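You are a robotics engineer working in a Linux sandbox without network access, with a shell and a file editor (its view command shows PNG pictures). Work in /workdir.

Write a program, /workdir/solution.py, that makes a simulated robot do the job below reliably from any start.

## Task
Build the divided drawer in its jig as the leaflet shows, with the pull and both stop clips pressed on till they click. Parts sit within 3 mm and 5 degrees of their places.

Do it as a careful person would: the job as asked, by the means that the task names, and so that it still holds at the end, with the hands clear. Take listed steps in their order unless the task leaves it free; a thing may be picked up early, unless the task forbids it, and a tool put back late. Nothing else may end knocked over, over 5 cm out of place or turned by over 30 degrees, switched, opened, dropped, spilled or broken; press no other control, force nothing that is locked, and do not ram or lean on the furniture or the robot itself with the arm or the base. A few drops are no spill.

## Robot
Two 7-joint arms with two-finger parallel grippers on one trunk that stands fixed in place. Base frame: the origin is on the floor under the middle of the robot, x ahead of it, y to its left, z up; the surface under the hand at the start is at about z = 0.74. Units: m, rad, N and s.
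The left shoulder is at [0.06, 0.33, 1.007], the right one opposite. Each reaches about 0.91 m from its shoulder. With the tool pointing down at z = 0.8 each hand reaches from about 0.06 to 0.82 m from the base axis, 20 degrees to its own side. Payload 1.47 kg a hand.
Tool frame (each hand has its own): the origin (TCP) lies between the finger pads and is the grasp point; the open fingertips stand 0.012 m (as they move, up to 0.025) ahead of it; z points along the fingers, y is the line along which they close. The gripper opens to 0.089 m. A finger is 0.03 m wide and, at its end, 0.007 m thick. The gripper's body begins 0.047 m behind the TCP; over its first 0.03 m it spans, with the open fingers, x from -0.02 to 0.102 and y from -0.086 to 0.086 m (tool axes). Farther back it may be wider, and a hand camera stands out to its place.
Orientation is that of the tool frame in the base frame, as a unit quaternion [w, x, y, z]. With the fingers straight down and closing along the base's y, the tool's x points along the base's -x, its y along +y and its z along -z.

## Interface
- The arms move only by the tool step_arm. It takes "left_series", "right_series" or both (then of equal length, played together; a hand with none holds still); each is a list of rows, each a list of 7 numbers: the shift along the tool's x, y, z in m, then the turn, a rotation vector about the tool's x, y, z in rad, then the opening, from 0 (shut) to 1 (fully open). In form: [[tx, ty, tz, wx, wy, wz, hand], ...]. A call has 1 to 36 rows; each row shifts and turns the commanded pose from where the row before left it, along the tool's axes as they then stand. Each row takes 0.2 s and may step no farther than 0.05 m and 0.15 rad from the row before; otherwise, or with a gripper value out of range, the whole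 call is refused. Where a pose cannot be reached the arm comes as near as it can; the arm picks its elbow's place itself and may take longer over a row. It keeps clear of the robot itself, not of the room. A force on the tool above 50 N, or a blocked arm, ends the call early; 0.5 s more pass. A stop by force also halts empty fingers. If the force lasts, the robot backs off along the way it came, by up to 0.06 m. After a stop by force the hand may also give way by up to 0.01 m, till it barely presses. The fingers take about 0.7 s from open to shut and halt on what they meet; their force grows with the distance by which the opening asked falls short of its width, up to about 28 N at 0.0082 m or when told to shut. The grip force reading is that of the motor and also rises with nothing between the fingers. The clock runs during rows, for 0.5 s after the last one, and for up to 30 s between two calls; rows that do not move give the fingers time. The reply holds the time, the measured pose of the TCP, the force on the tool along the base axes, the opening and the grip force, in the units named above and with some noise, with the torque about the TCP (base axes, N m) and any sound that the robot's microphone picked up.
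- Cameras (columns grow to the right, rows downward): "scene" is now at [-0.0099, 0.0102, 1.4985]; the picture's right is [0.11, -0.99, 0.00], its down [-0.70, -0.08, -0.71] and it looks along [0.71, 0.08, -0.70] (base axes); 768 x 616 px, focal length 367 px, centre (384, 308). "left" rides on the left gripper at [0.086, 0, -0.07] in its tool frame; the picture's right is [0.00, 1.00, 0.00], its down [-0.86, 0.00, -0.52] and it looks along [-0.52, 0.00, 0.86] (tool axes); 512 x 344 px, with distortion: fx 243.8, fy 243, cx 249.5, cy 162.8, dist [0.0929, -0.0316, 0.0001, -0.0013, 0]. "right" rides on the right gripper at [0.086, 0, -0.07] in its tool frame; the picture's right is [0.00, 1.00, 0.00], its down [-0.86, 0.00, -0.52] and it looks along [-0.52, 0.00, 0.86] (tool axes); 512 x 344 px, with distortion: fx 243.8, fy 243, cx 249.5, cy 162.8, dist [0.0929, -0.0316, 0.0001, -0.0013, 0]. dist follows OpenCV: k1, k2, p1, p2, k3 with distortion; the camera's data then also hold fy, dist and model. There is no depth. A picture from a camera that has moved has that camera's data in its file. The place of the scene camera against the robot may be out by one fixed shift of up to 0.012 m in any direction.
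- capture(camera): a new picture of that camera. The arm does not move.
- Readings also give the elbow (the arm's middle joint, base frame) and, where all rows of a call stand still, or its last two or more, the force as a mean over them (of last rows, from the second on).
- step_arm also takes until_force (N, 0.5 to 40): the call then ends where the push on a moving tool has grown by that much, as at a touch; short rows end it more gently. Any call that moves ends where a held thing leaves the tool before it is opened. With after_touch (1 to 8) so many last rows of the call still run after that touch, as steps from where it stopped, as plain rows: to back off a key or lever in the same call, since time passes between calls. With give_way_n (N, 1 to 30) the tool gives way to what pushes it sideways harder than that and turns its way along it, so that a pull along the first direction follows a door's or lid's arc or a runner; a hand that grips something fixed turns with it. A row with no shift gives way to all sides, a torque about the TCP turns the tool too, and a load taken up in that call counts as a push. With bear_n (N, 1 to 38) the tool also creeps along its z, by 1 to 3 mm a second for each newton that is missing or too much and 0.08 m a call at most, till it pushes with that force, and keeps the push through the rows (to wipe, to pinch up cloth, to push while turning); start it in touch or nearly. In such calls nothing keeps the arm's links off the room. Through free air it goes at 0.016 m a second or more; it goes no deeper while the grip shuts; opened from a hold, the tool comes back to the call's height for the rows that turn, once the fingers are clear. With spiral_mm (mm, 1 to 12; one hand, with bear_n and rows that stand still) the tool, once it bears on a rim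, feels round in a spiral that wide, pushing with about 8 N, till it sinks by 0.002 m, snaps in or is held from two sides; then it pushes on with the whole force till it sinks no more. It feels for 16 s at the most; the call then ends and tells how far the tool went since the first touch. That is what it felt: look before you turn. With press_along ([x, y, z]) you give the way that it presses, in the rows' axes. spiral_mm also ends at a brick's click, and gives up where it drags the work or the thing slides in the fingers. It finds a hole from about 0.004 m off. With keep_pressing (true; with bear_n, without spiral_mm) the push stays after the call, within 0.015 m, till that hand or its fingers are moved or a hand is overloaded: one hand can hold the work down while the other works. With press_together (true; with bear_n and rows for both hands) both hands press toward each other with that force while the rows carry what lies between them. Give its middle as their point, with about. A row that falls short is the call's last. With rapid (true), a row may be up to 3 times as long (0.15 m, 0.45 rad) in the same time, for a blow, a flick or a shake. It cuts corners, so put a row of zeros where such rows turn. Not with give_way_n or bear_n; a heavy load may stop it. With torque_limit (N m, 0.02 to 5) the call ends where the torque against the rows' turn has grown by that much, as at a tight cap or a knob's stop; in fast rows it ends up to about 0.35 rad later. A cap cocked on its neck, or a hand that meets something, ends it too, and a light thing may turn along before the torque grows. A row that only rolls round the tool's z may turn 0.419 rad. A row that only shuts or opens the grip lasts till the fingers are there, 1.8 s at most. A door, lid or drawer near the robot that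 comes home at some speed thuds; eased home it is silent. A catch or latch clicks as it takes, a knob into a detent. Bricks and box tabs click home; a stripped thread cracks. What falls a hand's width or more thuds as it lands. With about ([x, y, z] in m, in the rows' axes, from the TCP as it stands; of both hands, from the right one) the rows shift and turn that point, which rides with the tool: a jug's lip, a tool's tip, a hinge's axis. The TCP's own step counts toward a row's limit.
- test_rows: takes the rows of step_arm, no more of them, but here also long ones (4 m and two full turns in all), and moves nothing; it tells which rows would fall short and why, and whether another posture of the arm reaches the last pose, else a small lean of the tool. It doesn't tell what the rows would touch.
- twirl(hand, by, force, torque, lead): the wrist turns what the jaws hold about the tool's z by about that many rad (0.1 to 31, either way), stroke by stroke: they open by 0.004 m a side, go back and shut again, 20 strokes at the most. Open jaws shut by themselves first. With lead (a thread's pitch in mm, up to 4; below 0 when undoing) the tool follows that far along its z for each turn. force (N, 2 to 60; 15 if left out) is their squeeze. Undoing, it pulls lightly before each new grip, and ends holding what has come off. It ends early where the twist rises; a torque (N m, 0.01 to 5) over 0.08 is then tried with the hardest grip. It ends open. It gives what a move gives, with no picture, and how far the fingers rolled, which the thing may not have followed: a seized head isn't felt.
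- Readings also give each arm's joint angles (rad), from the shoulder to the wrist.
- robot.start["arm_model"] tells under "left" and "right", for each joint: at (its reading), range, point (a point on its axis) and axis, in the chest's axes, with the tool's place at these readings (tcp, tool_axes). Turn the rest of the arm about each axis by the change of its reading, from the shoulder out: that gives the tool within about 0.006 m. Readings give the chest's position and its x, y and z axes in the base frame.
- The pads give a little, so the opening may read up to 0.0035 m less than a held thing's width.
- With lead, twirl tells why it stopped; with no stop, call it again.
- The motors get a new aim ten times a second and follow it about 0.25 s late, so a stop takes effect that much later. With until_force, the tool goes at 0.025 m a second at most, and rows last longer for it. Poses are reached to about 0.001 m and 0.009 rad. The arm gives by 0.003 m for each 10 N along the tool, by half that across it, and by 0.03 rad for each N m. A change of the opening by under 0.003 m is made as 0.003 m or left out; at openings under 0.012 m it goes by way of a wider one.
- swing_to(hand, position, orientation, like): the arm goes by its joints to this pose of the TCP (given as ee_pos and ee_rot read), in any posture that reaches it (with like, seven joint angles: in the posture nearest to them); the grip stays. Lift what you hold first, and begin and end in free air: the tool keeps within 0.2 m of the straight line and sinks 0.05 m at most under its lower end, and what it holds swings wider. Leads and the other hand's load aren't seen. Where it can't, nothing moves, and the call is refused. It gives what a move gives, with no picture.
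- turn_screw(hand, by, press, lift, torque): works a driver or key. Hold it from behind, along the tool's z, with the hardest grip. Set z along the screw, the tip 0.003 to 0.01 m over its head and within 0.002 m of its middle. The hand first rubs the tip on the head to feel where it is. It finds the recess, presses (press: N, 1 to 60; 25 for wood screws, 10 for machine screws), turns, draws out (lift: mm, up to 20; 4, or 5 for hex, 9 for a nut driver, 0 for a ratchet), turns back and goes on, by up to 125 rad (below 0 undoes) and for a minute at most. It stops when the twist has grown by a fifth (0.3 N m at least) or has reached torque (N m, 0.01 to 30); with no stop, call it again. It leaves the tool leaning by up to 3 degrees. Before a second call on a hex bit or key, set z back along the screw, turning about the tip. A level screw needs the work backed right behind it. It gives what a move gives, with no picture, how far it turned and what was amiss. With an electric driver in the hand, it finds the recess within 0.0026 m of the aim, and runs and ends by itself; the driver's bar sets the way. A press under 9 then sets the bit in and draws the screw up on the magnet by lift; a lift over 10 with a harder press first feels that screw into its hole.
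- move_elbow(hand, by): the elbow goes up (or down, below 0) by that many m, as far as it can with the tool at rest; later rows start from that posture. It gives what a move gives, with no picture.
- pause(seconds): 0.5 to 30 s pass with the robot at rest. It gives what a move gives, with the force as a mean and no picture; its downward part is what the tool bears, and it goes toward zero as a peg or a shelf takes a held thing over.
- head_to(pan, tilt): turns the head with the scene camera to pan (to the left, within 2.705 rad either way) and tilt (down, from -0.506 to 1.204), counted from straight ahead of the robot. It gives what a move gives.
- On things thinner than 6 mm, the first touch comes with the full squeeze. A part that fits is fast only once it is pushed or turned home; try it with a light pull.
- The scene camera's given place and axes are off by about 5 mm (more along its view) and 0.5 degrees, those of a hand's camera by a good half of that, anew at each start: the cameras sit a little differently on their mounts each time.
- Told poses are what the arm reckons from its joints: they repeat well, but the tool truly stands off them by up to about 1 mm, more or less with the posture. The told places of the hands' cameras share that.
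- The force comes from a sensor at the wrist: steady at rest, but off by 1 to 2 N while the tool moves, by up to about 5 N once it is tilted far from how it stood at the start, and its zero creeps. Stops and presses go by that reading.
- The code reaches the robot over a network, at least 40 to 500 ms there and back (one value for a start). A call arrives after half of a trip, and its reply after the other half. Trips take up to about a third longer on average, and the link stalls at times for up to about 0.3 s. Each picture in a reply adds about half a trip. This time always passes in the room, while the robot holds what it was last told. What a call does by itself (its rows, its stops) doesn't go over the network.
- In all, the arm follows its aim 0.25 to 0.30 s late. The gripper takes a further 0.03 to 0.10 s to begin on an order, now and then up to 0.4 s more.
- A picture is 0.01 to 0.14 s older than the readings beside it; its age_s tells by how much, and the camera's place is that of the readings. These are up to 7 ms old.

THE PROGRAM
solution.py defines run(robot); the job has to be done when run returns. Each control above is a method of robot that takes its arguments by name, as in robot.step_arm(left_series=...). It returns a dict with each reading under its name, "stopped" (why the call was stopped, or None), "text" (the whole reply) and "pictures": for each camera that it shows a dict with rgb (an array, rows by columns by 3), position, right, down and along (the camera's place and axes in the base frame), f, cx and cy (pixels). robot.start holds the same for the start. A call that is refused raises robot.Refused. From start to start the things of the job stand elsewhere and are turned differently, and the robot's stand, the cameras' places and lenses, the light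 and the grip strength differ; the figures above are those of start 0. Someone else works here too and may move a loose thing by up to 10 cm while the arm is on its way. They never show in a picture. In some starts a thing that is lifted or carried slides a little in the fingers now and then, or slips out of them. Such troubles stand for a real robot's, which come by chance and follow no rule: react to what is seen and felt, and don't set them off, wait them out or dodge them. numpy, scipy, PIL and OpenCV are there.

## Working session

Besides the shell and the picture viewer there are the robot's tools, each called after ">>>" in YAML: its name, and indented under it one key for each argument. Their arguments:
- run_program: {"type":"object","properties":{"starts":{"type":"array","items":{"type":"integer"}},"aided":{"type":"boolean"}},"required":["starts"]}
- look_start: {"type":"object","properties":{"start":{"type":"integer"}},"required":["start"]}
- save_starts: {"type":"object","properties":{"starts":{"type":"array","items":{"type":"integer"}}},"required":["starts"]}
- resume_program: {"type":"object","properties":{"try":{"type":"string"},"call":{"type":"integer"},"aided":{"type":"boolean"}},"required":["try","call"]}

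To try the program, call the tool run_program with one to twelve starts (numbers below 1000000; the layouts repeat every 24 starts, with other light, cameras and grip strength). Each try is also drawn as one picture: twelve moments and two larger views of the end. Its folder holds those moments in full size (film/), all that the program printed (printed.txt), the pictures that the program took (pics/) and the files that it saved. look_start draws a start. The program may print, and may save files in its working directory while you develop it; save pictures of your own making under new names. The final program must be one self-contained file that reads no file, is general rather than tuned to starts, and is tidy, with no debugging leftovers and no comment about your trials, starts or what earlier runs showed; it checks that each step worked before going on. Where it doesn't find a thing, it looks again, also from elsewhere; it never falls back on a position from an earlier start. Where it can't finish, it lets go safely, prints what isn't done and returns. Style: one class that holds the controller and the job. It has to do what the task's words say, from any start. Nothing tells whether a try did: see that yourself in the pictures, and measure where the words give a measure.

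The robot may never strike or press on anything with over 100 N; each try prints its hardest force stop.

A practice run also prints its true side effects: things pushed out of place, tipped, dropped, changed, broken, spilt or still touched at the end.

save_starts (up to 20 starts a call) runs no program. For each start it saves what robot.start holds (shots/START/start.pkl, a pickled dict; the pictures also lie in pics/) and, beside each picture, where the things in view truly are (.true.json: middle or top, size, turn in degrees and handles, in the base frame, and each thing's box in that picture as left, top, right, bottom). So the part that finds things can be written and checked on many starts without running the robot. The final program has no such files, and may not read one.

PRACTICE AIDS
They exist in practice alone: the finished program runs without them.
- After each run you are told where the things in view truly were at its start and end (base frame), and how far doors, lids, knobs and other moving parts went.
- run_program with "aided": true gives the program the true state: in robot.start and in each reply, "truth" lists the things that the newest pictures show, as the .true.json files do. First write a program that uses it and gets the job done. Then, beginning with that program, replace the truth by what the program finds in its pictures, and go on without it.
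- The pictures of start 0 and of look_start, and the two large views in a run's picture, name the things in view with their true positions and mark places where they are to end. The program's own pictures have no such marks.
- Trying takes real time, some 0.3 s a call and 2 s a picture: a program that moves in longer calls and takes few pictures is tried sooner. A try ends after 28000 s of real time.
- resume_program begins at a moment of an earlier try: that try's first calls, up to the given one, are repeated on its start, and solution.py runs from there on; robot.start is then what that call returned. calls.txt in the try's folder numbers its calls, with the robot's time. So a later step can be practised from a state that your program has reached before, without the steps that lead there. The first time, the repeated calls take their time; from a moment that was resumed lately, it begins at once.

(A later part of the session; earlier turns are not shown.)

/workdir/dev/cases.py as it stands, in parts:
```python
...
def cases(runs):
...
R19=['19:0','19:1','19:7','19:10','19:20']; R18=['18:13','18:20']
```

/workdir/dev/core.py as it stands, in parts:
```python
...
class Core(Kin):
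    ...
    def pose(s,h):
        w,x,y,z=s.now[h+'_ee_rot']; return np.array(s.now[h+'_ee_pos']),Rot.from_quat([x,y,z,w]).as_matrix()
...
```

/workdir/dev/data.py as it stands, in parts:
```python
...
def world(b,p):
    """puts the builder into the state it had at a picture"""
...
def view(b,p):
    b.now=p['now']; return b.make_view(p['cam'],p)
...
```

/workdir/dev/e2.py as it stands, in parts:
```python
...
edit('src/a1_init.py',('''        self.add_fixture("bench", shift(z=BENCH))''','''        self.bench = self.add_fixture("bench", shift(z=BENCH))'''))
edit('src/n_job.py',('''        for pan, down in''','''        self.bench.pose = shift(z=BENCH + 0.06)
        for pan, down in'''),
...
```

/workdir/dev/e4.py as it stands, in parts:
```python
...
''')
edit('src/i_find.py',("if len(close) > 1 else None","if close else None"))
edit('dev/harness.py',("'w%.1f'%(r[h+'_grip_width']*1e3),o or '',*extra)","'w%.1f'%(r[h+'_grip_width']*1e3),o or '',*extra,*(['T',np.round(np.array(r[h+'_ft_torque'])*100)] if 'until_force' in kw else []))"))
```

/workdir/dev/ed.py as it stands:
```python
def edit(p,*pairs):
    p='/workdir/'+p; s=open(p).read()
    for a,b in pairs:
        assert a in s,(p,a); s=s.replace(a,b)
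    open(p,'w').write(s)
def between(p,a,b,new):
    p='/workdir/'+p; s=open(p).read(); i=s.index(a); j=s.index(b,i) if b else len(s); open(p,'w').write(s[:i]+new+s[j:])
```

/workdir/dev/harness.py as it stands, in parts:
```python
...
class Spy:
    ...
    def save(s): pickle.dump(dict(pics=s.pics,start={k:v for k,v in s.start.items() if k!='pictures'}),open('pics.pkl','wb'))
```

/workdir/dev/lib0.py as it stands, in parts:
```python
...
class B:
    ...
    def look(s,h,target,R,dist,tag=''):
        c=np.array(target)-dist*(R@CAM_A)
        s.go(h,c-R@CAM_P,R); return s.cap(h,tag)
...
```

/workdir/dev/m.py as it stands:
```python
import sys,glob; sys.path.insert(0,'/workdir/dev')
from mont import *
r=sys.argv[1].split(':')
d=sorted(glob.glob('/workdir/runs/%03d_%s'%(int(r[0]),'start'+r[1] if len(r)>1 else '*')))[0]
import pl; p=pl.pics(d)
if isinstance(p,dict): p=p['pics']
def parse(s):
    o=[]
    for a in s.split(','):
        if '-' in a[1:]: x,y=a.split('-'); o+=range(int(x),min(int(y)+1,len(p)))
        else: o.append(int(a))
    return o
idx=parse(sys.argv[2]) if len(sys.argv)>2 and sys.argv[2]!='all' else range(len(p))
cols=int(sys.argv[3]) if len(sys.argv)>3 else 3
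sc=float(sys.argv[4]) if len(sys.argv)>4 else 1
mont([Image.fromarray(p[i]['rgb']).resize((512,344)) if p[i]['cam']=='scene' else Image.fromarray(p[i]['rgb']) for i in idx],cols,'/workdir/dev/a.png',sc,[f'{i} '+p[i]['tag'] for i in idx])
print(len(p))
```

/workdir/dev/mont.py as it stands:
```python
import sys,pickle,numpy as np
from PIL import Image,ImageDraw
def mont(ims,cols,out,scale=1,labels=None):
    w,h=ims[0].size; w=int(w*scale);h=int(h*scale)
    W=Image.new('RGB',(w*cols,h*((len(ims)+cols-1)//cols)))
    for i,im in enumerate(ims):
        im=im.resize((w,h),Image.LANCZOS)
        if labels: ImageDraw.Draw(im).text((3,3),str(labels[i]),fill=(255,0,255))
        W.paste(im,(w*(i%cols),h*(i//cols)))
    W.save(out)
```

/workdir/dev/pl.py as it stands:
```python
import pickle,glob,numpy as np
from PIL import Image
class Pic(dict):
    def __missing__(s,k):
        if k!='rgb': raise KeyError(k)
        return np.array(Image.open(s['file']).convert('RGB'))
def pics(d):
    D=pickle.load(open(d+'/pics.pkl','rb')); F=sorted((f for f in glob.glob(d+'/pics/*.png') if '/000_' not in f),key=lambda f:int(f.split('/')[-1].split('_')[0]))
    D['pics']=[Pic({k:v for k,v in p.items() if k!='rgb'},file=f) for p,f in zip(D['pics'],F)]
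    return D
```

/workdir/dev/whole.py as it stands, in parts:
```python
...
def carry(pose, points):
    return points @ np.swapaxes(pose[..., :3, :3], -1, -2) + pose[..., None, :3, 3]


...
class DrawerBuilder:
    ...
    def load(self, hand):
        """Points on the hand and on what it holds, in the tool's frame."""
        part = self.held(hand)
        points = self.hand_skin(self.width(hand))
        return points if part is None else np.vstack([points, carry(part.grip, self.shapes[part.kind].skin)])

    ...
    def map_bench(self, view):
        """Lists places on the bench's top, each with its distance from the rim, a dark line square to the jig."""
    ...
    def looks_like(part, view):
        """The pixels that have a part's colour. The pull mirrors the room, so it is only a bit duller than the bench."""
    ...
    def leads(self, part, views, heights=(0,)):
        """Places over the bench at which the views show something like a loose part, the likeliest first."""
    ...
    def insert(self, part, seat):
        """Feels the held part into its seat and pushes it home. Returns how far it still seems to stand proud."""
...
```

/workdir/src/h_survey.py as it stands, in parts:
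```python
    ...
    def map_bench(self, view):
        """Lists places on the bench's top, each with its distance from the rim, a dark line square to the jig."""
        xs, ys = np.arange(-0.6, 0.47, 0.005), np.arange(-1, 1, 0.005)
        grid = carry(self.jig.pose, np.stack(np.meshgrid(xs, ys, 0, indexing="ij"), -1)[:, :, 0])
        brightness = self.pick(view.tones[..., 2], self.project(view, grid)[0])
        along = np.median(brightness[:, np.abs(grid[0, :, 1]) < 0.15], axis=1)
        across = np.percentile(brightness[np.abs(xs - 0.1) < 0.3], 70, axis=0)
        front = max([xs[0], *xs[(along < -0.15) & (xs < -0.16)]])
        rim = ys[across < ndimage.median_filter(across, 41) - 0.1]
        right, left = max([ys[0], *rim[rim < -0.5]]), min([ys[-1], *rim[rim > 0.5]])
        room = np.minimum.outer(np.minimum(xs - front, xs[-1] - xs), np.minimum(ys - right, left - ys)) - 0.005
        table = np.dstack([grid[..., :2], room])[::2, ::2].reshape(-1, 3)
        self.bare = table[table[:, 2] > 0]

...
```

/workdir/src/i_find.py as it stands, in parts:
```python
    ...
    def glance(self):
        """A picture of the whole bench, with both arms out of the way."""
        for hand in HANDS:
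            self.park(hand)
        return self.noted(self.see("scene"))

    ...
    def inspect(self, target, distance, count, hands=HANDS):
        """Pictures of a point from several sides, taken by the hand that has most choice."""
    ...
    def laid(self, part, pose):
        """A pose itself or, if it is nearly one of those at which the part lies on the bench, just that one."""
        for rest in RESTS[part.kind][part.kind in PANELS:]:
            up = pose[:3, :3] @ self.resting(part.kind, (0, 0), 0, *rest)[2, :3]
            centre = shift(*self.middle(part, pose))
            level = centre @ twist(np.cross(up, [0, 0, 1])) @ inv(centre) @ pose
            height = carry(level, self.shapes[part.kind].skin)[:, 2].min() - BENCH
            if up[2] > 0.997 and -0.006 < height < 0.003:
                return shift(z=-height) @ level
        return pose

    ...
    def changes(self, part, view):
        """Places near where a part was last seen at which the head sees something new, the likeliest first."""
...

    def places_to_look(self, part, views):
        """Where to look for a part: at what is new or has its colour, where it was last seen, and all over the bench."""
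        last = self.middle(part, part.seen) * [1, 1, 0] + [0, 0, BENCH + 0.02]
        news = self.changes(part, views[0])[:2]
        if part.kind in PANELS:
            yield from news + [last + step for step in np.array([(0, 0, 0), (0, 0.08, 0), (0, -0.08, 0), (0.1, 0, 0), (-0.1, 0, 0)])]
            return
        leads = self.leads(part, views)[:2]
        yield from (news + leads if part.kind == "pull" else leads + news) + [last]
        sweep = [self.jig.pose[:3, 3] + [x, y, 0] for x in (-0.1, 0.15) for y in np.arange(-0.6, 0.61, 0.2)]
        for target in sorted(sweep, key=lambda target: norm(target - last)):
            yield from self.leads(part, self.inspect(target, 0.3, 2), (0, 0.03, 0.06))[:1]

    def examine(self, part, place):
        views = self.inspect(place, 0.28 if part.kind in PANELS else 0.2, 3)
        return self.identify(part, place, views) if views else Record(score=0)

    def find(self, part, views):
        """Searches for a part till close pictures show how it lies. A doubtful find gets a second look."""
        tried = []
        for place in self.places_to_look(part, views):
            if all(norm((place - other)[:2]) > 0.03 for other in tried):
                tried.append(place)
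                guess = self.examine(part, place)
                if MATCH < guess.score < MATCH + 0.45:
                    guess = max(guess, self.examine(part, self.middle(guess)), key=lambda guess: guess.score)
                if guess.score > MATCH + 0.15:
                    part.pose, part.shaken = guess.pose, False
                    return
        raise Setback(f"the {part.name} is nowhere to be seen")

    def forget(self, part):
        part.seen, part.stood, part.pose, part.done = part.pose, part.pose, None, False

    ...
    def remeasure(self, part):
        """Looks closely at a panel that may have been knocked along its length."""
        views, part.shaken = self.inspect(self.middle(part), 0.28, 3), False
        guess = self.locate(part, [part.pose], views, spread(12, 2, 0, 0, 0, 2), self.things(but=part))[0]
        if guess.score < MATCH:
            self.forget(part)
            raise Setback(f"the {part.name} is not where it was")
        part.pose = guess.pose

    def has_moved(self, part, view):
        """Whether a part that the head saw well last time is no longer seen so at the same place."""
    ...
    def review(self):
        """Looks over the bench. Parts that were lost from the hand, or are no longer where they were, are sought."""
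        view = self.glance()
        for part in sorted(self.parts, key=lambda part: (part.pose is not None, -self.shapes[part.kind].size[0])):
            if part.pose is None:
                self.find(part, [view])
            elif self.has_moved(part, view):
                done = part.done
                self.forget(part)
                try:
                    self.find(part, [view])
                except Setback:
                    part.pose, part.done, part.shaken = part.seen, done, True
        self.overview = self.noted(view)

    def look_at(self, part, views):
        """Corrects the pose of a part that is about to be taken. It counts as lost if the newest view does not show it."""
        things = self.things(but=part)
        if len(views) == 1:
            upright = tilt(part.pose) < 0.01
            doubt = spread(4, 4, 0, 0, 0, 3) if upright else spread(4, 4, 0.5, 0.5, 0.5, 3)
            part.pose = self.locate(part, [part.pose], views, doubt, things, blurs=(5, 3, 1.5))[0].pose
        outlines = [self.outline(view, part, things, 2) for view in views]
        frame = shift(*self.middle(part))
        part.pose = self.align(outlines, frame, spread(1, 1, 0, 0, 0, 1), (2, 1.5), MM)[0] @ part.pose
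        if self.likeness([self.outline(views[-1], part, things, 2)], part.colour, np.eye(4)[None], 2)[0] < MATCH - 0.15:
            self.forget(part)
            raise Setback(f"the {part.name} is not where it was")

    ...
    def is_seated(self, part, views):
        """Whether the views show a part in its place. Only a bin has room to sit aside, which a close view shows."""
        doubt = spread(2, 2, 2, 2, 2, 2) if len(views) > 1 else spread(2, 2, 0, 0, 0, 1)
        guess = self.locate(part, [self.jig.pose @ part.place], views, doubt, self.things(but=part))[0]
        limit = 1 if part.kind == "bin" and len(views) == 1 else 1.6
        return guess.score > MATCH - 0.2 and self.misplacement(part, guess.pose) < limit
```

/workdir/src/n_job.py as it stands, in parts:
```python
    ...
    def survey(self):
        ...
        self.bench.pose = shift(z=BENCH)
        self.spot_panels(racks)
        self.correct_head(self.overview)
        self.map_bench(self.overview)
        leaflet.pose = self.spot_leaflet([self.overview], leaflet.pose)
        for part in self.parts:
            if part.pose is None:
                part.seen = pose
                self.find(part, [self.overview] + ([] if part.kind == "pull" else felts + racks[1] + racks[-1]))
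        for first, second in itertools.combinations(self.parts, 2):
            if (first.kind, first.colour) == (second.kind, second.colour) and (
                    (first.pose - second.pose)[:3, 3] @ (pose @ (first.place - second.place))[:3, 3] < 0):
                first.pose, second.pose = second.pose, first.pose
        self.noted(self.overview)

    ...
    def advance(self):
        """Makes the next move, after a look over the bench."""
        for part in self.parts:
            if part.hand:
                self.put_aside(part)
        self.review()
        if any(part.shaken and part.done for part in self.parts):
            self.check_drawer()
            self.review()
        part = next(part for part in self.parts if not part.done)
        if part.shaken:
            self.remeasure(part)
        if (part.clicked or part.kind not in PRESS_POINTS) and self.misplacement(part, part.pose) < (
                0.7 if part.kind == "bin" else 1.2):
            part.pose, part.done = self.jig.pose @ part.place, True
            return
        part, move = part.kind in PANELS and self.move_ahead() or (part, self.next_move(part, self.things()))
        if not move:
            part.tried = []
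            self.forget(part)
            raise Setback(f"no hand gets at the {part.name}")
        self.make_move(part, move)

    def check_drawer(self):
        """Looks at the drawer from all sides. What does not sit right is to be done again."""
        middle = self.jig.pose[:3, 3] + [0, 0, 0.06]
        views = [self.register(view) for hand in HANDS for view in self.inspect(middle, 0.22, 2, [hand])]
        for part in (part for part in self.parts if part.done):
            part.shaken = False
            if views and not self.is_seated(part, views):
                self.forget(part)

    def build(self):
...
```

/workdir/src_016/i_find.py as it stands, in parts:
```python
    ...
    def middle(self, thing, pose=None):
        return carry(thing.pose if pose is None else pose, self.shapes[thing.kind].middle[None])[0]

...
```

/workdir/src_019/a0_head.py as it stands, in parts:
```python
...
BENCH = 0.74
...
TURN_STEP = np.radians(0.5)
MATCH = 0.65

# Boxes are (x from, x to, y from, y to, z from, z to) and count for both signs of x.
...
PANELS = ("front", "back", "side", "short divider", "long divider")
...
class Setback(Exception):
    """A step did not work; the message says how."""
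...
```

```bash
cd /workdir; for s in 47 38 39; do echo "== $s"; python3 dev/lg.py runs/020_start$s/log.txt | cut -c1-420; grep -o "rss[0-9]* [0-9:]*" runs/020_start$s/log.txt | sed -n '1p;$p' | tr '\n' ' '; done
```

```text
== 47
| ID? pull p24 s0.30 [538 -565 747] y-31 t0 err [-1. 0. 0.] t0 | ID? pull p27 s0.23 [503 -70 756] y-87 t5 err [ 34. -495. -10.] t0 | ID? pull p30 s-0.14 [610 -73 761] y20 t0 err [ -73. -492. -14.] t0 | ID? pull p35 s0.43 [609 101 747] y180 t180 err [ -72. -666. 0.] t0 | ID? pull p40 s0.14 [696 169 747] y1 t0 err [-159. -734. 0.] t0 | ID? pull p47 s0.11 [731 -421 765] y93 t90 err [-194. -144. -18.] t0 | ID? pull p54 s
SURVEY jig [610.4 -71.5 740] 0.0 t683 
S left side at [610 -275 775] yaw 0.0 tilt 0.0 | truth-est [0.4 -62.6 -0.5] yaw 0.0 tilt 0 
S pull at [599 708 761] yaw 13.6 tilt 90.0 | truth-est [-62.4 -1273 -14] yaw -32.0 tilt 0 
#299 back L30 . . ok 
#364 front L0 . | HELD slide [0 -0 0.5] [-0 -1 -0] err [1. 0.6 1. ] tilt 1 | HELD slide [-0 0 0.5] [0 3 -0] err [0.4 2. 1. ] tilt 2 ok 
#442 left side R0>0w12@-180,130 | LOOK s0.87 err [ 4.3 -61.1 -0.5] | LOOK s0.81 err [ 4.2 -60.8 -0.5] F:close_on | SB grasp on the left side failed | ID? left side p99 s0.47 [611 -365 805] y16 t140 err [ -1. -20. -31.] t0 | ID? left side p102 s0.64 [609 -265 795] y-1 t161 err [ 1. -74. -21.] t0 | ID? left side p105 s0.49 [605 -375 784] y1 t171 err [ 5. -10. -10.] t0 | ID? left side p108 s0.64 [613 -277 796] y0 t4 err
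#652 left side PASS right lean14 w12 off28>-2 | LOOK s1.05 err [14.4 -8.3 3.5] 
#657 left side PASS right lean14 w12 off28>-1 | LOOK s0.75 err [18.3 -2.4 3.7] | LOOK s0.62 err [18.2 -2.3 3.7] F:close_on | SB grasp on the left side failed | ID? left side p170 s0.56 [614 -373 772] y-180 t1 err [ -4. -12. 2.] t0 | ID? left side p173 s0.67 [610 -379 773] y0 t12 err [-0. -6. 1.] t0 | ID? left side p176 s0.59 [605 -373 773] y0 t180 err [ 5. -12. 1.] t0 | ID? left side p179 s0.52 [610 -387 770] y-1 t17
rss117 08:53:16 rss489 09:46:01 == 38
| ID? pull p24 s1.76 [273 -374 744] y-128 t5 err [-0. 0. 3.] t0 
SURVEY jig [461.4 30.2 740] -0.1 t298 
S pull at [273 -374 744] yaw -128.5 tilt 4.8 | truth-est [-0.1 0.5 3.1] yaw -129.0 tilt 0 
#109 back L0 . ok 
#153 front L0 | HELD slide [-0 -0 13.5] [-0 0 -0] err [-0. -0.6 0.2] tilt 0 ok 
#185 left side R0 . ok 
#215 right side R0 . ok 
#243 right short divider L0 . ok 
#273 left short divider L0 . ok 
#300 far long divider L0 . ok 
#334 near long divider L0 . ok 
#363 green bin R0 | #376 stopped in row 5 (right hand): the held thing left the tool; the comma | SB green bin slipped out of the fingers | id p86 [624 -169 762] y111 t0 ok ok ok | SEATED right side score 0.74 mis 0.33 truth-est [-0.2 -0.2 -0.2] yaw -180.0 tilt 0 t873 ok ok ok ok 
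#415 green bin R0 . ok 
#448 yellow bin R0 | #461 stopped in row 5 (right hand): the held thing left the tool; the comma | SB yellow bin slipped out of the fingers | id p104 [667 -322 762] y105 t0 ok ok ok | SEATED right side score 0.80 mis 0.12 truth-est [-0.2 -0.2 -0.2] yaw -180.0 tilt 0 t1035 ok ok ok ok | SEATED green bin score 2.68 mis 1.00 truth-est [0.3 1.2 0.3] yaw 90.0 tilt 0 t1035 
#496 yellow bin R0 | #510 stopped in row 9 (right hand): the held thing left the tool; the comma | SB yellow bin slipped out of the fingers | id p116 [615 -167 762] y-91 t0 ok ok ok | SEATED right side score 0.72 mis 0.38 truth-est [-0.2 -0.2 -0.2] yaw -180.0 tilt 0 t1144 ok ok ok ok | SEATED green bin score 2.58 mis 1.00 truth-est [0.3 1.2 0.3] yaw 90.0 tilt 0 t1144 
#548 yellow bin R0 . ok 
#580 blue bin R0 . ok 
#610 pull R5skew>10w50@200,-265 tilt5>0>0 | LOOK s1.41 err [-1.4 -0.4 3.4] | LOOK s1.44 err [-1.5 -0.3 3.4] F:close_on | SB grasp on the pull failed | ID? pull p139 s1.92 [268 -369 744] y-117 t5 err [-1. 0. 3.] t0 
#635 pull R-6>-10w50@204,-280 tilt5>0>0 | LOOK s1.87 err [-0.1 -0.9 3.5] | LOOK s1.40 err [ 0. -1.1 3.5] 
#658 pull R0 . ok 
#701 left clip R0>0w24@200,-282 tilt119>119>119 | id p154 [661 -250 750] y-150 t119 
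#731 left clip R0>0w24@201,-281 tilt119>119>119 | id p160 [662 -250 750] y-120 t119 
#762 left clip R59>-40w24@211,-300 tilt119>20>0 | id p166 [667 -261 754] y30 t0 
#797 left clip R0 . ok 
#848 right clip R0>0w24@201,-279 tilt119>119>119 | id p178 [662 -249 750] y-61 t119 
#880 right clip R59>-40w24@211,-300 tilt119>20>0 | id p184 [666 -258 754] y30 t0 
#911 right clip R0 . ok ok ok ok | SEATED right side score 0.72 mis 0.14 truth-est [-0.2 0.8 -0.2] yaw 180.0 tilt 0 t2018 ok ok ok ok | SEATED green bin score 2.62 mis 0.73 truth-est [0.3 2.2 0.3] yaw 90.0 tilt 0 t2018 ok ok ok ok ok | BUILT t2018
rss117 08:53:30 rss487 09:29:32 == 39
| ID? pull p24 s0.94 [867 -400 747] y23 t0 err [-1. 1. 0.] t0 
SURVEY jig [711.5 79.4 740] -0.0 t330 
#126 back L30s10 . ok 
#159 front L0 . . ok 
#228 left side L45 | HELD slide [-1.1 -0 1.1] [0 -0.5 -0] err [-1.5 0.3 0.1] tilt 0 | HELD slide [-0 -0 -0] [0 3 -0] err [-2. -0.3 -0.8] tilt 5 | SEATED left side score 1.14 mis 0.25 truth-est [-2.6 -0.4 -0.2] yaw 0.0 tilt 0 t636 
#280 right side R10 | LOOK s0.82 err [-0.2 0.3 -0.5] | #296 stopped in row 4 (right hand): the held thing left the tool; the comma | SB right side slipped out of the fingers | ID? right side p61 s1.61 [727 -195 765] y-171 t89 err [-1. -0. 3.] t90 ok ok | SEATED left side score 1.32 mis 0.35 truth-est [-2.6 -0.4 -0.2] yaw 0.0 tilt 0 t760 
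#332 right side PASS right lean0 w61 off74>-1 
#377 right side R10 | LOOK s0.81 err [ 0.3 -0.1 -0.5] | LOOK s0.86 err [ 0.3 -0.1 -0.5] . ok rm 
#419 right short divider R20 . ok rm 
#459 left short divider L0 | LOOK s1.43 err [-2.8 2.2 -0. ] . ok rm 
#500 far long divider L20 | HELD slide [-1.4 0 3.8] [-0 -0 -0] err [0.1 1.3 4.1] tilt 0 ok rm 
#552 near long divider L0 . ok 
#581 green bin R0>0w50@-160,-290 
#603 green bin L10 . ok 
#633 yellow bin R20>20w50@-161,-292 
#657 yellow bin L20 . ok 
#688 blue bin R20 . ok 
#717 pull R30>30w42@-170,-295 
#743 pull R0 . ok 
#782 left clip R-34>65w24@-221,-92 tilt119>20>0 | id p152 [504 -6 754] y120 t0 
#820 left clip L20 . . ok 
#897 right clip L-34>65w24@-224,-80 tilt119>20>0 | id p165 [501 -1 754] y90 t0 
#937 right clip L40 | LOOK s1.82 err [-1.2 2.8 -0. ] | LOOK s2.04 err [-1.1 2.8 -0. ] . | SEATED right clip score 1.99 mis 1.14 truth-est [-1.5 -0.4 -0] yaw 90.0 tilt 0 t2070 | SEATED back score 0.80 mis 0.69 truth-est [-1.5 0.6 -0] yaw -90.0 tilt 0 t2096 ok ok | SEATED right side score 0.75 mis 0.24 truth-est [-1.5 0.6 -0.2] yaw 180.0 tilt 0 t2096 ok ok ok ok ok ok ok ok ok ok | BUILT t2096
rss117 08:53:17 rss486 09:29:58 
```

```bash
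cd /workdir; for s in 40 41 46; do echo "== $s"; python3 dev/lg.py runs/020_start$s/log.txt | grep -vE '^#[0-9]+ [a-z ]+ [LR]-?[0-9]+(s[0-9]+)? (\. )+ok (rm )?$' | sed -E 's/ ok( ok)+/ ok+/g; s/stopped in row [0-9]+ \([a-z ]+\): the held thing left the tool; the comma//' | cut -c1-380; done; python3 dev/m.py 20:47 0,10,11,12,13,14,24,25,26 3 0.8
```

```text
== 40

SURVEY jig [658.4 80.2 740] 0.1 t269 
#187 left side L30 . | SEATED left side score 0.94 mis 0.24 truth-est [2.9 -0.2 -0.2] yaw 0.0 tilt 0 t454 
#217 right side R0 . | HELD slide [-0 0 1.5] [0 2.5 -0] err [ 0.9 -0.3 2.5] tilt 7 . ok 
#343 left short divider L0 . | SEATED left short divider score 1.44 mis 0.74 truth-est [2.7 -0.7 0.3] yaw 0.0 tilt 0 t707 
#401 near long divider L0 | HELD slide [-0 0 4.5] [-0 -0 0] err [0.4 0.8 4.5] tilt 0 ok 
#430 green bin R40 . | SEATED green bin score 2.63 mis 0.23 truth-est [2.6 1 0.3] yaw 90.0 tilt 0 t865 
#463 yellow bin R20 . | SEATED yellow bin score 2.48 mis 0.11 truth-est [2.4 -0.3 0.3] yaw 90.0 tilt 0 t919 
#493 blue bin R20 . | SEATED blue bin score 2.38 mis 0.41 truth-est [2.3 -0.6 0.3] yaw -90.0 tilt 0 t975 
#568 left clip L0>0w24@-191,-271 tilt119>119>119 | id p111 [470 -189 750] y120 t119 
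#604 left clip L-29>65w24@-201,-251 tilt119>25>0 | LOOK s1.87 err [ 2.8 -0.1 0.1] | LOOK s1.33 err [ 3.1 -0.1 0.1] | id p117 [463 -179 754] y-150 t0 
#684 right clip R-34>65w24@-190,-294 tilt119>20>0 | id p129 [469 -199 754] y180 t0 
#717 right clip R20 . . ok+ | SEATED right side score 0.67 mis 0.19 truth-est [1.4 -0.2 -0.2] yaw -180.0 tilt 0 t1475 ok+ | SEATED near long divider score 1.42 mis 0.34 truth-est [2.1 0.8 0.3] yaw -90.0 tilt 0 t1475 | SEATED green bin score 2.56 mis 0.80 truth-est [2.6 1 0.3] yaw 90.0 tilt 0 t1475 | SEATED yellow bin score 2.65 mis 0.47 truth-est [2.4 -0.3 0.3] yaw 90.0 tilt 0 
== 41

SURVEY jig [660.8 -118 740] -0.0 t283 
#113 back L45o32s8 . . | SEATED back score 1.30 mis 0.21 truth-est [-0.8 -2.9 0] yaw -90.0 tilt 0 t420 
#185 front L0 | #201  | SB front slipped out of the fingers | id p45 [570 -109 793] y-87 t2 | SEATED back score 1.33 mis 0.32 truth-est [-0.8 -2.9 0] yaw -90.0 tilt 0 t536 
#236 front L2 | LOOK s1.74 err [ 0.6 -3.1 -0.5] | LOOK s1.53 err [ 0.7 -3.1 -0.5] . | HELD slide [0 0 0] [0 -0 0] err [ 0. -3.4 0.1] tilt 3 | HELD slide [-0 -0 0.5] [0 -2 -0] err [-0.3 -1.4 0.2] tilt 2 | SEATED front score 1.64 mis 0.35 truth-est [0.2 -2.1 0] yaw -90.0 tilt 0 t664 rm 
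#325 left side R0 . ok | REMEASURE right side score 0.84 moved [-0.5 0.1 -0] truth-est [0.2 -0.5 -0.5] yaw 0.0 tilt 0 
#373 right side R0 | LOOK s0.89 err [-1.2 -0.3 -0.5] . ok rm 
#667 blue bin R40>40w50@-161,242 
#692 blue bin R0 | #706  | SB blue bin slipped out of the fingers | id p135 [503 123 762] y120 t0 ok | SEATED front score 1.35 mis 0.29 truth-est [-0.8 -2.1 0] yaw -90.0 tilt 0 t1424 ok+ 
#774 pull R0>0w50@-170,250 
#797 pull R0 . | SEATED pull score 0.99 mis 0.02 truth-est [-0.1 -2.1 0] yaw -90.0 tilt 0 t1615 
#842 left clip R0>0w32@-192,257 tilt119>119>119 | LOOK s0.61 err [ 1.8 -0.8 0.6] | id p161 [473 145 750] y-151 t119 
#874 left clip L-34>65w24@-211,248 tilt119>20>0 | id p167 [463 138 754] y120 t0 
#961 right clip R-39>55w24@-210,248 tilt119>25>0 | id p179 [463 138 754] y120 t0 
#994 right clip R10 . . . | HELD slide [-0.2 0 1] [-0 -1.5 0] err [1.8 0. 1.8] tilt 2 | SEATED right clip score 1.74 mis 0.61 truth-est [-0.8 -2.9 0] yaw 90.0 tilt 0 t2114 ok | SEATED front score 1.15 mis 0.29 truth-est [-0.8 -2.1 0] yaw -90.0 tilt 0 t2148 ok | SEATED right side score 0.70 mis 0.19 truth-est [-0.7 -2 -0.2] yaw 180.0 tilt 0 t2148 ok+ | SEATED blue bin score 2.61
== 46
| ID? pull p24 s1.09 [927 820 761] y37 t90 err [ -626. -1236. -14.] t0 
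SURVEY jig [459.8 29.5 740] -0.1 t256 
S yellow bin at [653 -508 762] yaw 109.0 tilt 0.0 | truth-est [-2.1 0.6 0] yaw -71.0 tilt 0 
S pull at [927 820 761] yaw 37.4 tilt 90.0 | truth-est [-625.5 -1235.5 -14] yaw -51.0 tilt 0 
#100 back L0 | HELD slide [0 0 5.5] [-0 1.5 -0] err [ 0.3 3.2 -1.1] tilt 0 | HELD slide [0.1 0 2] [0 -3.5 0] err [-0. 0.6 0.4] tilt 3 ok 
#282 left short divider L0 | HELD slide [0 -0 7] [0 2.5 0] err [-1.4 -0.1 1.9] tilt 0 ok 
#311 far long divider L0 | LOOK s1.61 err [-2.8 2.4 -0. ] | LOOK s1.70 err [-2.8 2.4 -0. ] | #324 n | SB far long divider slipped out of the fingers | id p73 [451 296 765] y0 t0 ok+ 
#357 far long divider L0 | HELD slide [-0 -0 2.5] [-0 0 -0] err [0.4 2.9 2.9] tilt 0 ok rm 
#395 near long divider L0 | LOOK s1.75 err [-2.8 2.3 0. ] | LOOK s1.72 err [-2.9 2.4 0. ] | HELD slide [-0 -0 4.5] [0 -1 -0] err [-0.1 3.2 2.6] tilt 0 ok 
#424 green bin R0 | #436  | SB green bin slipped out of the fingers | id p100 [645 -301 762] y-59 t0 ok+ | SEATED right side score 0.78 mis 0.22 truth-est [-0.7 0.5 -0.2] yaw -180.0 tilt 0 t931 ok+ 
#472 green bin R0 | #486  | SB green bin slipped out of the fingers | id p112 [637 -298 762] y117 t0 ok+ | SEATED right side score 0.79 mis 0.21 truth-est [-0.7 0.5 -0.2] yaw -180.0 tilt 0 t1029 ok+ 
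#555 yellow bin R0 | #570 stopped in row 11 (right hand): the held thing left the tool; the comm | SB yellow bin slipped out of the fingers | id p130 [655 -354 762] y-90 t0 ok+ | SEATED right side score 0.78 mis 0.19 truth-est [-0.7 0.5 -0.2] yaw -180.0 tilt 0 t1181 ok+ 
#634 blue bin R0 . ok | SETBACK no hand gets at the pull | id p151 [304 -416 747] y-51 t0 
#719 left clip L-34>65w24@200,-246 tilt119>20>0 | id p163 [661 -231 754] y-180 t0 
#751 left clip R0 | #766  | SB left clip slipped out of the fingers | id p170 [657 -138 754] y26 t0 ok+ | SEATED right side score 0.63 mis 0.38 truth-est [1.3 0.5 -0.2] yaw 180.0 tilt 0 t1557 ok+ | SEATED blue bin score 2.86 mis 0.98 truth-est [-0.9 -0.7 0.3] yaw 90.0 tilt 0 t1557 ok 
#807 left clip R0 | HELD slide [0 -0 3] [0 0.5 0] err [-0.4 -0.9 -0.4] tilt 0 . ok 
#869 right clip R-34>65w24@200,-294 tilt119>20>0 | id p188 [660 -252 754] y180 t0 
#902 right clip R0 . ok+ | SEATED right side score 0.75 mis 0.10 truth-est [0.3 0.5 -0.2] yaw 180.0 tilt 0 t1817 ok+ | BUILT t1817
204
```

View /workdir/dev/a.png

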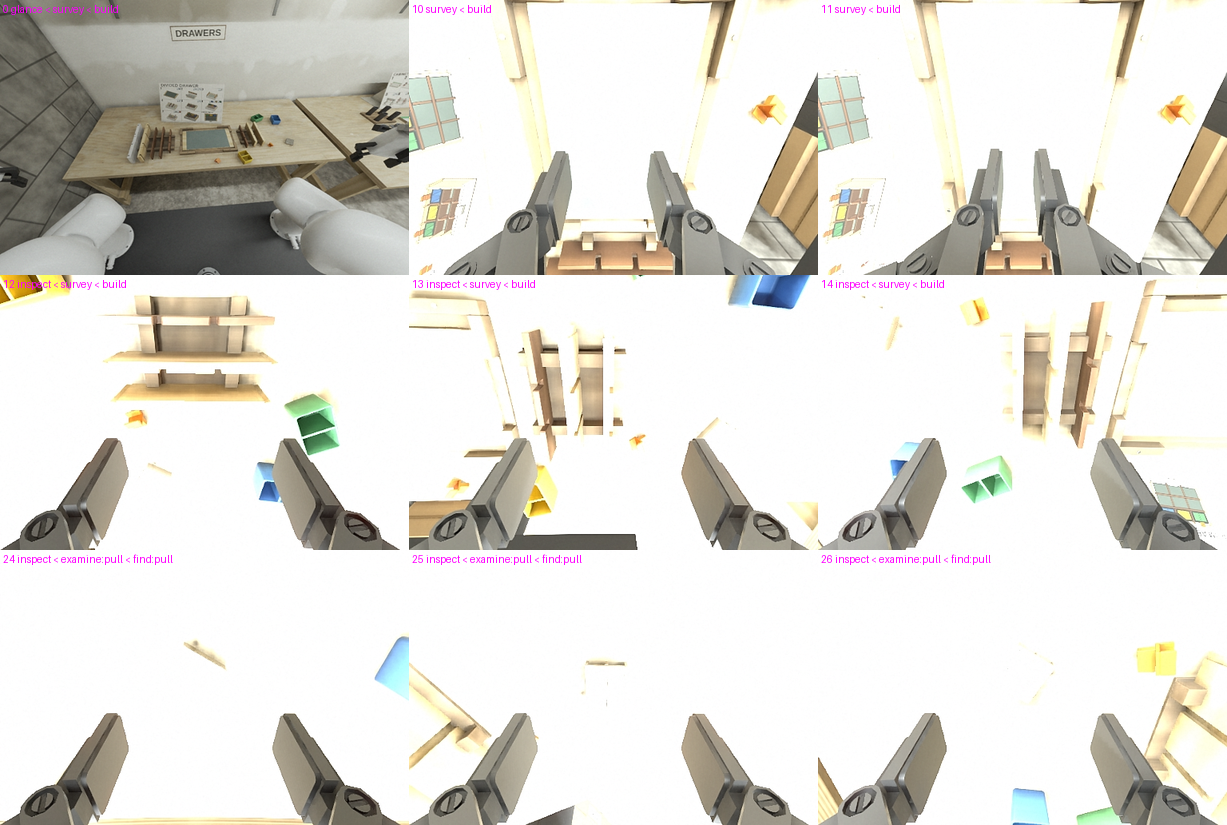

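```bash
cd /workdir; cat > dev/t28.py <<'E'
import glob,numpy as np
from PIL import Image
for d in sorted(glob.glob('/workdir/runs/0[12][0-9]_start*')):
    if int(d.split('/')[3][:3])<15: continue
    o=d.split('/')[3]
    for c in('left','right','scene'):
        F=sorted(glob.glob(f'{d}/pics/*_{c}.png'),key=lambda f:int(f.split('/')[-1].split('_')[0]))
        if len(F)<6: continue
        F=[F[k] for k in (0,1,5,len(F)//2,-1)]
        o+=' |'+c[0]+' '+' '.join('%d'%np.percentile(np.array(Image.open(f))[...,1],70) for f in (F if c!='scene' else F[:2]))
    if '|' in o: print(o)
E
python3 dev/t28.py; python3 - <<'E'
import sys; sys.path.insert(0,'/workdir/dev')
from mont import *
import glob
d='/workdir/runs/020_start47/pics/'
R=sorted(glob.glob(d+'*_right.png'),key=lambda f:int(f.split('/')[-1].split('_')[0])); L=sorted(glob.glob(d+'*_left.png'),key=lambda f:int(f.split('/')[-1].split('_')[0]))
F=[L[0],R[0],L[1],R[1],R[len(R)//2],R[-1]]
mont([Image.open(f) for f in F],3,'/workdir/dev/a.png',.7,[f[-14:] for f in F])
E
cat runs/020_start47/pics/000_right.json | head -c 600
```

```text
015_start18 |l 182 162 179 183 141 |r 187 166 166 147 113
015_start3 |l 160 164 162 146 105 |r 208 193 194 199 220
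015_start9 |l 156 171 145 134 148 |r 182 150 170 161 191
016_start11 |l 196 190 177 178 190 |r 195 152 201 165 178
016_start13 |l 174 163 150 160 173 |r 184 155 196 178 158
016_start19 |l 180 182 158 163 194 |r 187 147 185 183 177
016_start2 |l 182 186 189 179 160 |r 186 159 191 202 149
016_start20 |l 183 171 154 133 167 |r 185 159 166 121 157
016_start21 |l 196 178 193 149 171 |r 189 173 203 145 181
016_start4 |l 175 156 146 119 118 |r 191 134 198 153 180
016_start8 |l 183 197 166 150 200 |r 187 182 202 209 189
018_start13 |l 174 163 150 163 148 |r 184 140 191 197 182 |s 182 182
018_start20 |l 183 171 159 139 158 |r 185 146 191 172 156 |s 179 181
018_start9 |l 156 152 152 154 131 |r 182 150 205 186 183
019_start0 |l 157 142 144 109 159 |r 178 148 189 190 139 |s 168 171
019_start1 |l 150 143 167 126 162 |r 178 145 200 167 168 |s 171 174
019_start10 |l 192 191 196 204 190 |r 200 193 220 174 189 |s 172 173
019_start11 |l 196 189 178 203 187 |r 195 173 182 194 201
019_start12 |l 196 202 182 189 191 |r 178 166 187 163 179
019_start20 |l 183 171 159 114 161 |r 185 146 191 163 169 |s 179 181
019_start5 |l 158 149 169 157 152 |r 192 151 186 166 191
019_start7 |l 179 181 195 172 149 |r 174 152 192 167 125 |s 212 213
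020_start38 |l 150 156 162 137 116 |r 183 155 191 174 154 |s 184 185
020_start39 |l 169 179 162 152 183 |r 190 156 186 189 177 |s 180 180
020_start40 |l 182 179 188 130 210 |r 176 151 182 197 181 |s 144 146
020_start41 |l 171 176 165 144 183 |r 177 168 205 152 184 |s 198 197
020_start46 |l 148 154 140 113 125 |r 164 131 178 179 145 |s 182 185
020_start47 |l 188 182 180 178 150 |r 255 255 255 255 255 |s 180 179
{"position": [0.3294, -0.3196, 1.1254], "right": [-0.0002, 1.0, 0.0], "down": [0.8559, 0.0002, 0.5173], "along": [0.5173, 0.0001, -0.8559], "f": 243.8, "cx": 249.5, "cy": 162.8, "fy": 243.0, "dist": [0.0929, -0.0316, 0.0001, -0.0013, 0], "model": "radial", "age_s": 0.023}
```

View /workdir/dev/a.png

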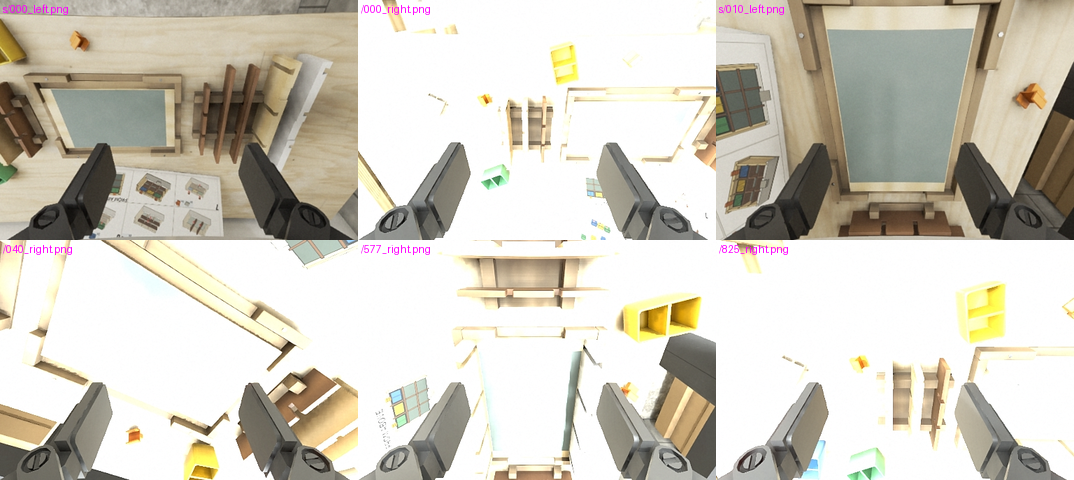

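>>> save_starts:
  starts: [71,95,119,143,100,101,102,103,104,105,106,107,108,109,110,111,112,113,114,115]

```text
shots/71: start.pkl, pics/000_scene.true.json, pics/000_right.true.json, pics/000_left.true.json
shots/95: start.pkl, pics/000_scene.true.json, pics/000_right.true.json, pics/000_left.true.json
shots/119: start.pkl, pics/000_scene.true.json, pics/000_right.true.json, pics/000_left.true.json
shots/143: start.pkl, pics/000_scene.true.json, pics/000_right.true.json, pics/000_left.true.json
shots/100: start.pkl, pics/000_scene.true.json, pics/000_right.true.json, pics/000_left.true.json
shots/101: start.pkl, pics/000_scene.true.json, pics/000_right.true.json, pics/000_left.true.json
shots/102: start.pkl, pics/000_scene.true.json, pics/000_right.true.json, pics/000_left.true.json
shots/103: start.pkl, pics/000_scene.true.json, pics/000_right.true.json, pics/000_left.true.json
shots/104: start.pkl, pics/000_scene.true.json, pics/000_right.true.json, pics/000_left.true.json
shots/105: start.pkl, pics/000_scene.true.json, pics/000_right.true.json, pics/000_left.true.json
shots/106: start.pkl, pics/000_scene.true.json, pics/000_right.true.json, pics/000_left.true.json
shots/107: start.pkl, pics/000_scene.true.json, pics/000_right.true.json, pics/000_left.true.json
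shots/108: start.pkl, pics/000_scene.true.json, pics/000_right.true.json, pics/000_left.true.json
shots/109: start.pkl, pics/000_scene.true.json, pics/000_right.true.json, pics/000_left.true.json
shots/110: start.pkl, pics/000_scene.true.json, pics/000_right.true.json, pics/000_left.true.json
shots/111: start.pkl, pics/000_scene.true.json, pics/000_right.true.json, pics/000_left.true.json
shots/112: start.pkl, pics/000_scene.true.json, pics/000_right.true.json, pics/000_left.true.json
shots/113: start.pkl, pics/000_scene.true.json, pics/000_right.true.json, pics/000_left.true.json
shots/114: start.pkl, pics/000_scene.true.json, pics/000_right.true.json, pics/000_left.true.json
shots/115: start.pkl, pics/000_scene.true.json, pics/000_right.true.json, pics/000_left.true.json
```

```bash
cd /workdir; cat > dev/t29.py <<'E'
import glob,numpy as np,os
from PIL import Image
for n in sorted(int(x) for x in os.listdir('/workdir/shots')):
    v=[np.percentile(np.array(Image.open(glob.glob(f'/workdir/shots/{n}/pics/*{c}.png')[0]))[...,1],70) for c in('left','right','scene')]
    print(f'{n}:'+'/'.join('%d'%x for x in v)+('!' if max(v)>235 or min(v)<110 else ''),end=' ')
E
python3 dev/t29.py
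```

```text
0:157/178/168 1:150/178/171 2:182/186/190 3:160/208/190 4:175/191/189 5:158/192/172 6:191/186/186 7:179/174/212 8:183/187/193 9:156/182/176 10:192/200/172 11:196/195/191 12:196/178/163 13:174/184/182 14:177/172/175 15:175/182/198 16:178/159/183 17:153/182/168 18:182/187/188 19:180/187/172 20:183/185/179 21:196/189/174 22:156/183/180 23:177/188/193 24:164/177/180 25:182/183/177 26:173/194/167 27:177/177/201 71:171/184/171 95:172/157/182 100:154/171/168 101:186/195/177 102:161/173/201 103:163/167/178 104:191/166/177 105:170/168/167 106:181/174/177 107:190/171/177 108:153/181/192 109:188/156/190 110:152/176/180 111:187/182/184 112:158/168/182 113:173/134/188 114:171/178/184 115:165/160/181 119:190/189/178 143:174/170/175 
```

```bash
cd /workdir; cat > dev/t30.py <<'E'
from cases import *
ims=[]
for run in ['20:%d'%k for k in (38,39,40,41,46,47)]+R19+R18:
    b,P=load(run)
    p=next(p for p in P if 'find:pull' in p['tag']); world(b,p); b.mounts.update(p['mounts']); v=view(b,P[0])
    b.map_bench(v); v=view(b,P[0]); b.map_bench(v); rel=carry(inv(b.jig.pose),np.c_[b.bare[:,:2],0*b.bare[:,0]])
    part=next(q for q in b.parts if q.kind=='pull'); c=[c for c in cases([run]) if c.name=='pull'][0]; tc=c.est+c.err/1e3
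    L=b.leads(part,[v])
    print(run,'x',rel[:,0].min().round(3),'y',rel[:,1].min().round(2),rel[:,1].max().round(2),[(int(norm((l-tc)[:2])*1e3),np.round((l-b.jig.pose[:3,3])[:2]*1e3).astype(int).tolist()) for l in L[:3]])
    if run=='20:46':
        im=v.image.copy(); im[b.looks_like(part,v)]=(255,0,0); ims=[v.image[130:470],im[130:470]]
save(ims,1)
E
python3 dev/t30.py
```

```text
20:38 x -0.23 y -0.75 0.75 [(3, [-187, -407]), (108, [-196, -512])]
20:39 x -0.23 y -0.75 0.74 [(14, [168, -484]), (823, [-127, 295])]
20:40 x -0.23 y -0.75 0.74 [(5, [-95, -437]), (729, [-127, 296])]
20:41 x -0.23 y -0.75 0.74 [(6, [-81, -378]), (856, [311, 386])]
20:46 x -0.23 y -0.74 0.99 [(1355, [441, 771]), (1222, [110, 747]), (3, [-156, -447])]
20:47 x -0.23 y -0.75 0.75 [(8, [-68, -500]), (790, [-97, 297]), (808, [87, 299])]
19:0 x -0.23 y -0.75 0.74 [(1, [-179, -123])]
19:1 x -0.23 y -0.74 0.74 [(25, [-155, -463]), (791, [-105, 346]), (959, [-150, 516])]
19:7 x -0.23 y -0.74 0.75 [(6, [33, -554]), (226, [-194, -510]), (906, [-107, 347])]
19:10 x -0.23 y -0.75 0.75 [(2, [-168, -162]), (386, [6, 187]), (254, [-199, -412])]
19:20 x -0.23 y -0.75 0.74 [(5, [-162, -400]), (920, [309, 391]), (744, [-106, 346])]
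18:13 x -0.23 y -0.75 0.74 [(7, [-140, -473]), (811, [-113, 344])]
18:20 x -0.23 y -0.75 0.74 [(5, [-162, -399]), (918, [310, 390]), (745, [-105, 346])]
```

View /workdir/dev/a.png

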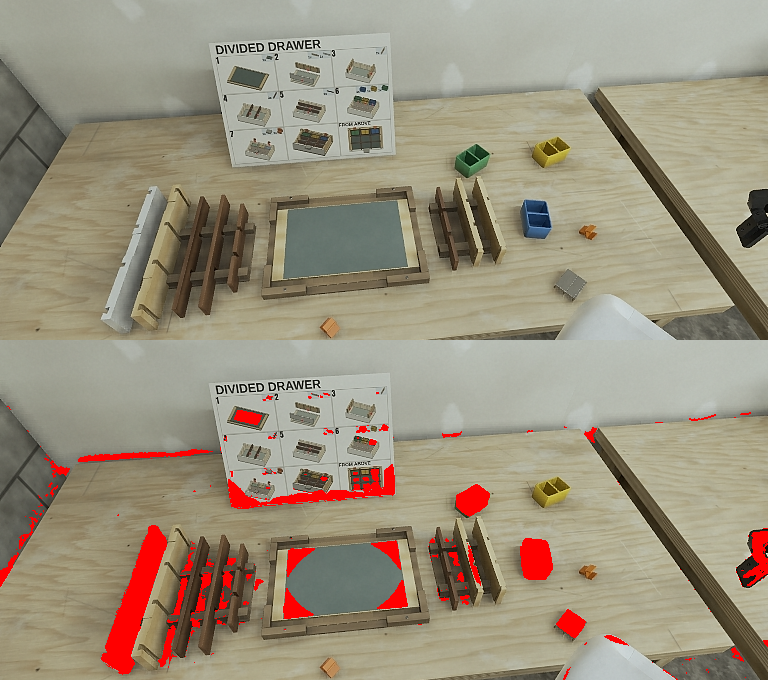

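```bash
cd /workdir; cat > /tmp/e5.py <<'E'
import sys; sys.path.insert(0,'/workdir/dev')
from ed import *
edit('src/h_survey.py',
("rim = ys[across < ndimage.median_filter(across, 41) - 0.1]","rim = ys[across < np.maximum(ndimage.median_filter(across, 41) - 0.1, -0.3)]"),
("each with its distance from the rim, a dark line square to the jig.","each with its distance from the rim, which is dark and square to the jig."))
edit('src/i_find.py',
('''            if up[2] > 0.997 and -0.006 < height < 0.003:
''','''            sunk = carry(pose, self.shapes[part.kind].skin)[:, 2].min() < BENCH - 0.002
            if up[2] > (0.98 if sunk else 0.997) and -0.007 < height < 0.003:
'''))
between('src/i_find.py','    def places_to_look(','    def examine(','''    def likely_places(self, part, view, views):
        """Where to look for a part first: at what is new or has its colour, and where it was last seen."""
        last = self.middle(part, part.seen) * [1, 1, 0] + [0, 0, BENCH + 0.02]
        news = self.changes(part, view)[:2]
        leads = [] if part.kind in PANELS else self.leads(part, [view, *views])[:2]
        return (news + leads if part.kind == "pull" else leads + news) + [last]

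    def other_places(self, part):
        """Where to look for a part next: around where it was last seen or, for a small one, all over the bench."""
        last = self.middle(part, part.seen) * [1, 1, 0] + [0, 0, BENCH + 0.02]
        if part.kind in PANELS:
            yield from last + np.array([(0, 0.08, 0), (0, -0.08, 0), (0.1, 0, 0), (-0.1, 0, 0)])
            return
        sweep = [self.jig.pose[:3, 3] + [x, y, 0] for x in (-0.1, 0.15) for y in np.arange(-0.6, 0.61, 0.2)]
        for target in sorted(sweep, key=lambda target: norm(target - last)):
            yield from self.leads(part, self.inspect(target, 0.3, 2), (0, 0.03, 0.06))[:1]

''')
between('src/i_find.py','    def find(','    def forget(','''    def find(self, part, view, views=()):
        """Searches for a part till close pictures show how it lies. A doubtful find gets a second look."""
        tried, guesses = [], []
        for places, enough in ((self.likely_places(part, view, views), SURE), (self.other_places(part), LIKELY)):
            for place in places:
                if all(norm((place - other)[:2]) > 0.03 for other in tried):
                    tried.append(place)
                    guesses.append(self.examine(part, place))
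                    if FAINT + 0.2 < guesses[-1].score < SURE:
                        guesses.append(self.examine(part, self.middle(guesses[-1])))
                    if max(guess.score for guess in guesses) > enough:
                        break
            best = max(guesses, key=lambda guess: guess.score)
            if best.score > LIKELY:
                part.pose, part.shaken = best.pose, False
                return
        raise Setback(f"the {part.name} is nowhere to be seen")

    def question(self, part, view):
        """Seeks a part that does not look right. A panel that shows up nowhere else is still where it was."""
        done = part.done
        self.forget(part)
        try:
            self.find(part, view)
        except Setback:
            if part.kind not in PANELS:
                raise
            part.pose, part.done = part.seen, done

''')
edit('src/i_find.py',
('''                self.find(part, [view])
            elif self.has_moved(part, view):
                done = part.done
                self.forget(part)
                try:
                    self.find(part, [view])
                except Setback:
                    part.pose, part.done, part.shaken = part.seen, done, True
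''','''                self.find(part, view)
            elif self.has_moved(part, view):
                self.question(part, view)
'''),
("if guess.score < MATCH:","if guess.score < FAINT + 0.2:"),
("[0] < MATCH - 0.15:","[0] < FAINT:"),
("guess.score > MATCH - 0.2 and","guess.score > FAINT and"))
edit('src/a0_head.py',("MATCH = 0.65\n","# How well a shape's outline may match the pictures.\nFAINT, LIKELY, SURE = 0.45, 0.8, 1.15\n"))
edit('src/n_job.py',
('''self.find(part, [self.overview] + ([] if part.kind == "pull" else felts + racks[1] + racks[-1]))''','''self.find(part, self.overview, [] if part.kind == "pull" else felts + racks[1] + racks[-1])'''),
('''            self.check_drawer()
            self.review()
''','''            self.check_drawer()
'''),
('''        for part in (part for part in self.parts if part.done):
            part.shaken = False
            if views and not self.is_seated(part, views):
                self.forget(part)
''','''        for part in (part for part in self.parts if part.done):
            part.shaken = False
            if views and not self.is_seated(part, views):
                self.question(part, self.glance())
'''))
E
python3 /tmp/e5.py; grep -n MATCH src/*; python3 - <<'E'
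import re,glob,numpy as np
def pos(l): return np.array(re.search(r't(\d+) \[(.*?)\]',l).group(2).split(),float),int(re.search(r' t(\d+) ',l).group(1))
n=0
for f in sorted(glob.glob('/workdir/runs/0[12]*/log.txt')):
    if int(f.split('/')[3][:3])<15: continue
    L=open(f).read().split('\n'); mv=None;g=None;lifts=0;o=[]
    for i,l in enumerate(L):
        if l.startswith('MOVE'): mv=l[5:22]; g=None
        if "'until_force': 15" in l: lifts+=1; g=next(pos(x) for x in L[i-1::-1] if ' step_ ' in x)
        if 'held thing left' in l and g is not None and not any('NOTE' in x for x in L[i-1:i+3]):
            p,t=pos(l); o.append('%s dt%d dz%d dxy%d'%(mv.split(' L')[0].split(' R')[0],t-g[1],p[2]-g[0][2],np.linalg.norm((p-g[0])[:2])))
    if lifts>5: print(f.split('/')[3][1:].replace('_start',':'),lifts,'; '.join(o))
E
```

```text
19:0 26 right clip dt5 dz123 dxy87
19:1 89 left side dt256 dz61 dxy276; front dt4 dz101 dxy0; front dt4 dz93 dxy0
19:10 28 
19:20 31 
19:7 21 
20:38 23 green bin dt5 dz104 dxy0; yellow bin dt4 dz105 dxy0; yellow bin dt7 dz125 dxy181
20:39 21 right side dt6 dz106 dxy23
20:40 17 
20:41 21 front dt9 dz100 dxy424; blue bin dt3 dz34 dxy0
20:46 21 far long divider  dt2 dz35 dxy2; green bin dt3 dz35 dxy0; green bin dt4 dz103 dxy0; yellow bin dt7 dz105 dxy237; left clip dt6 dz106 dxy131
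```

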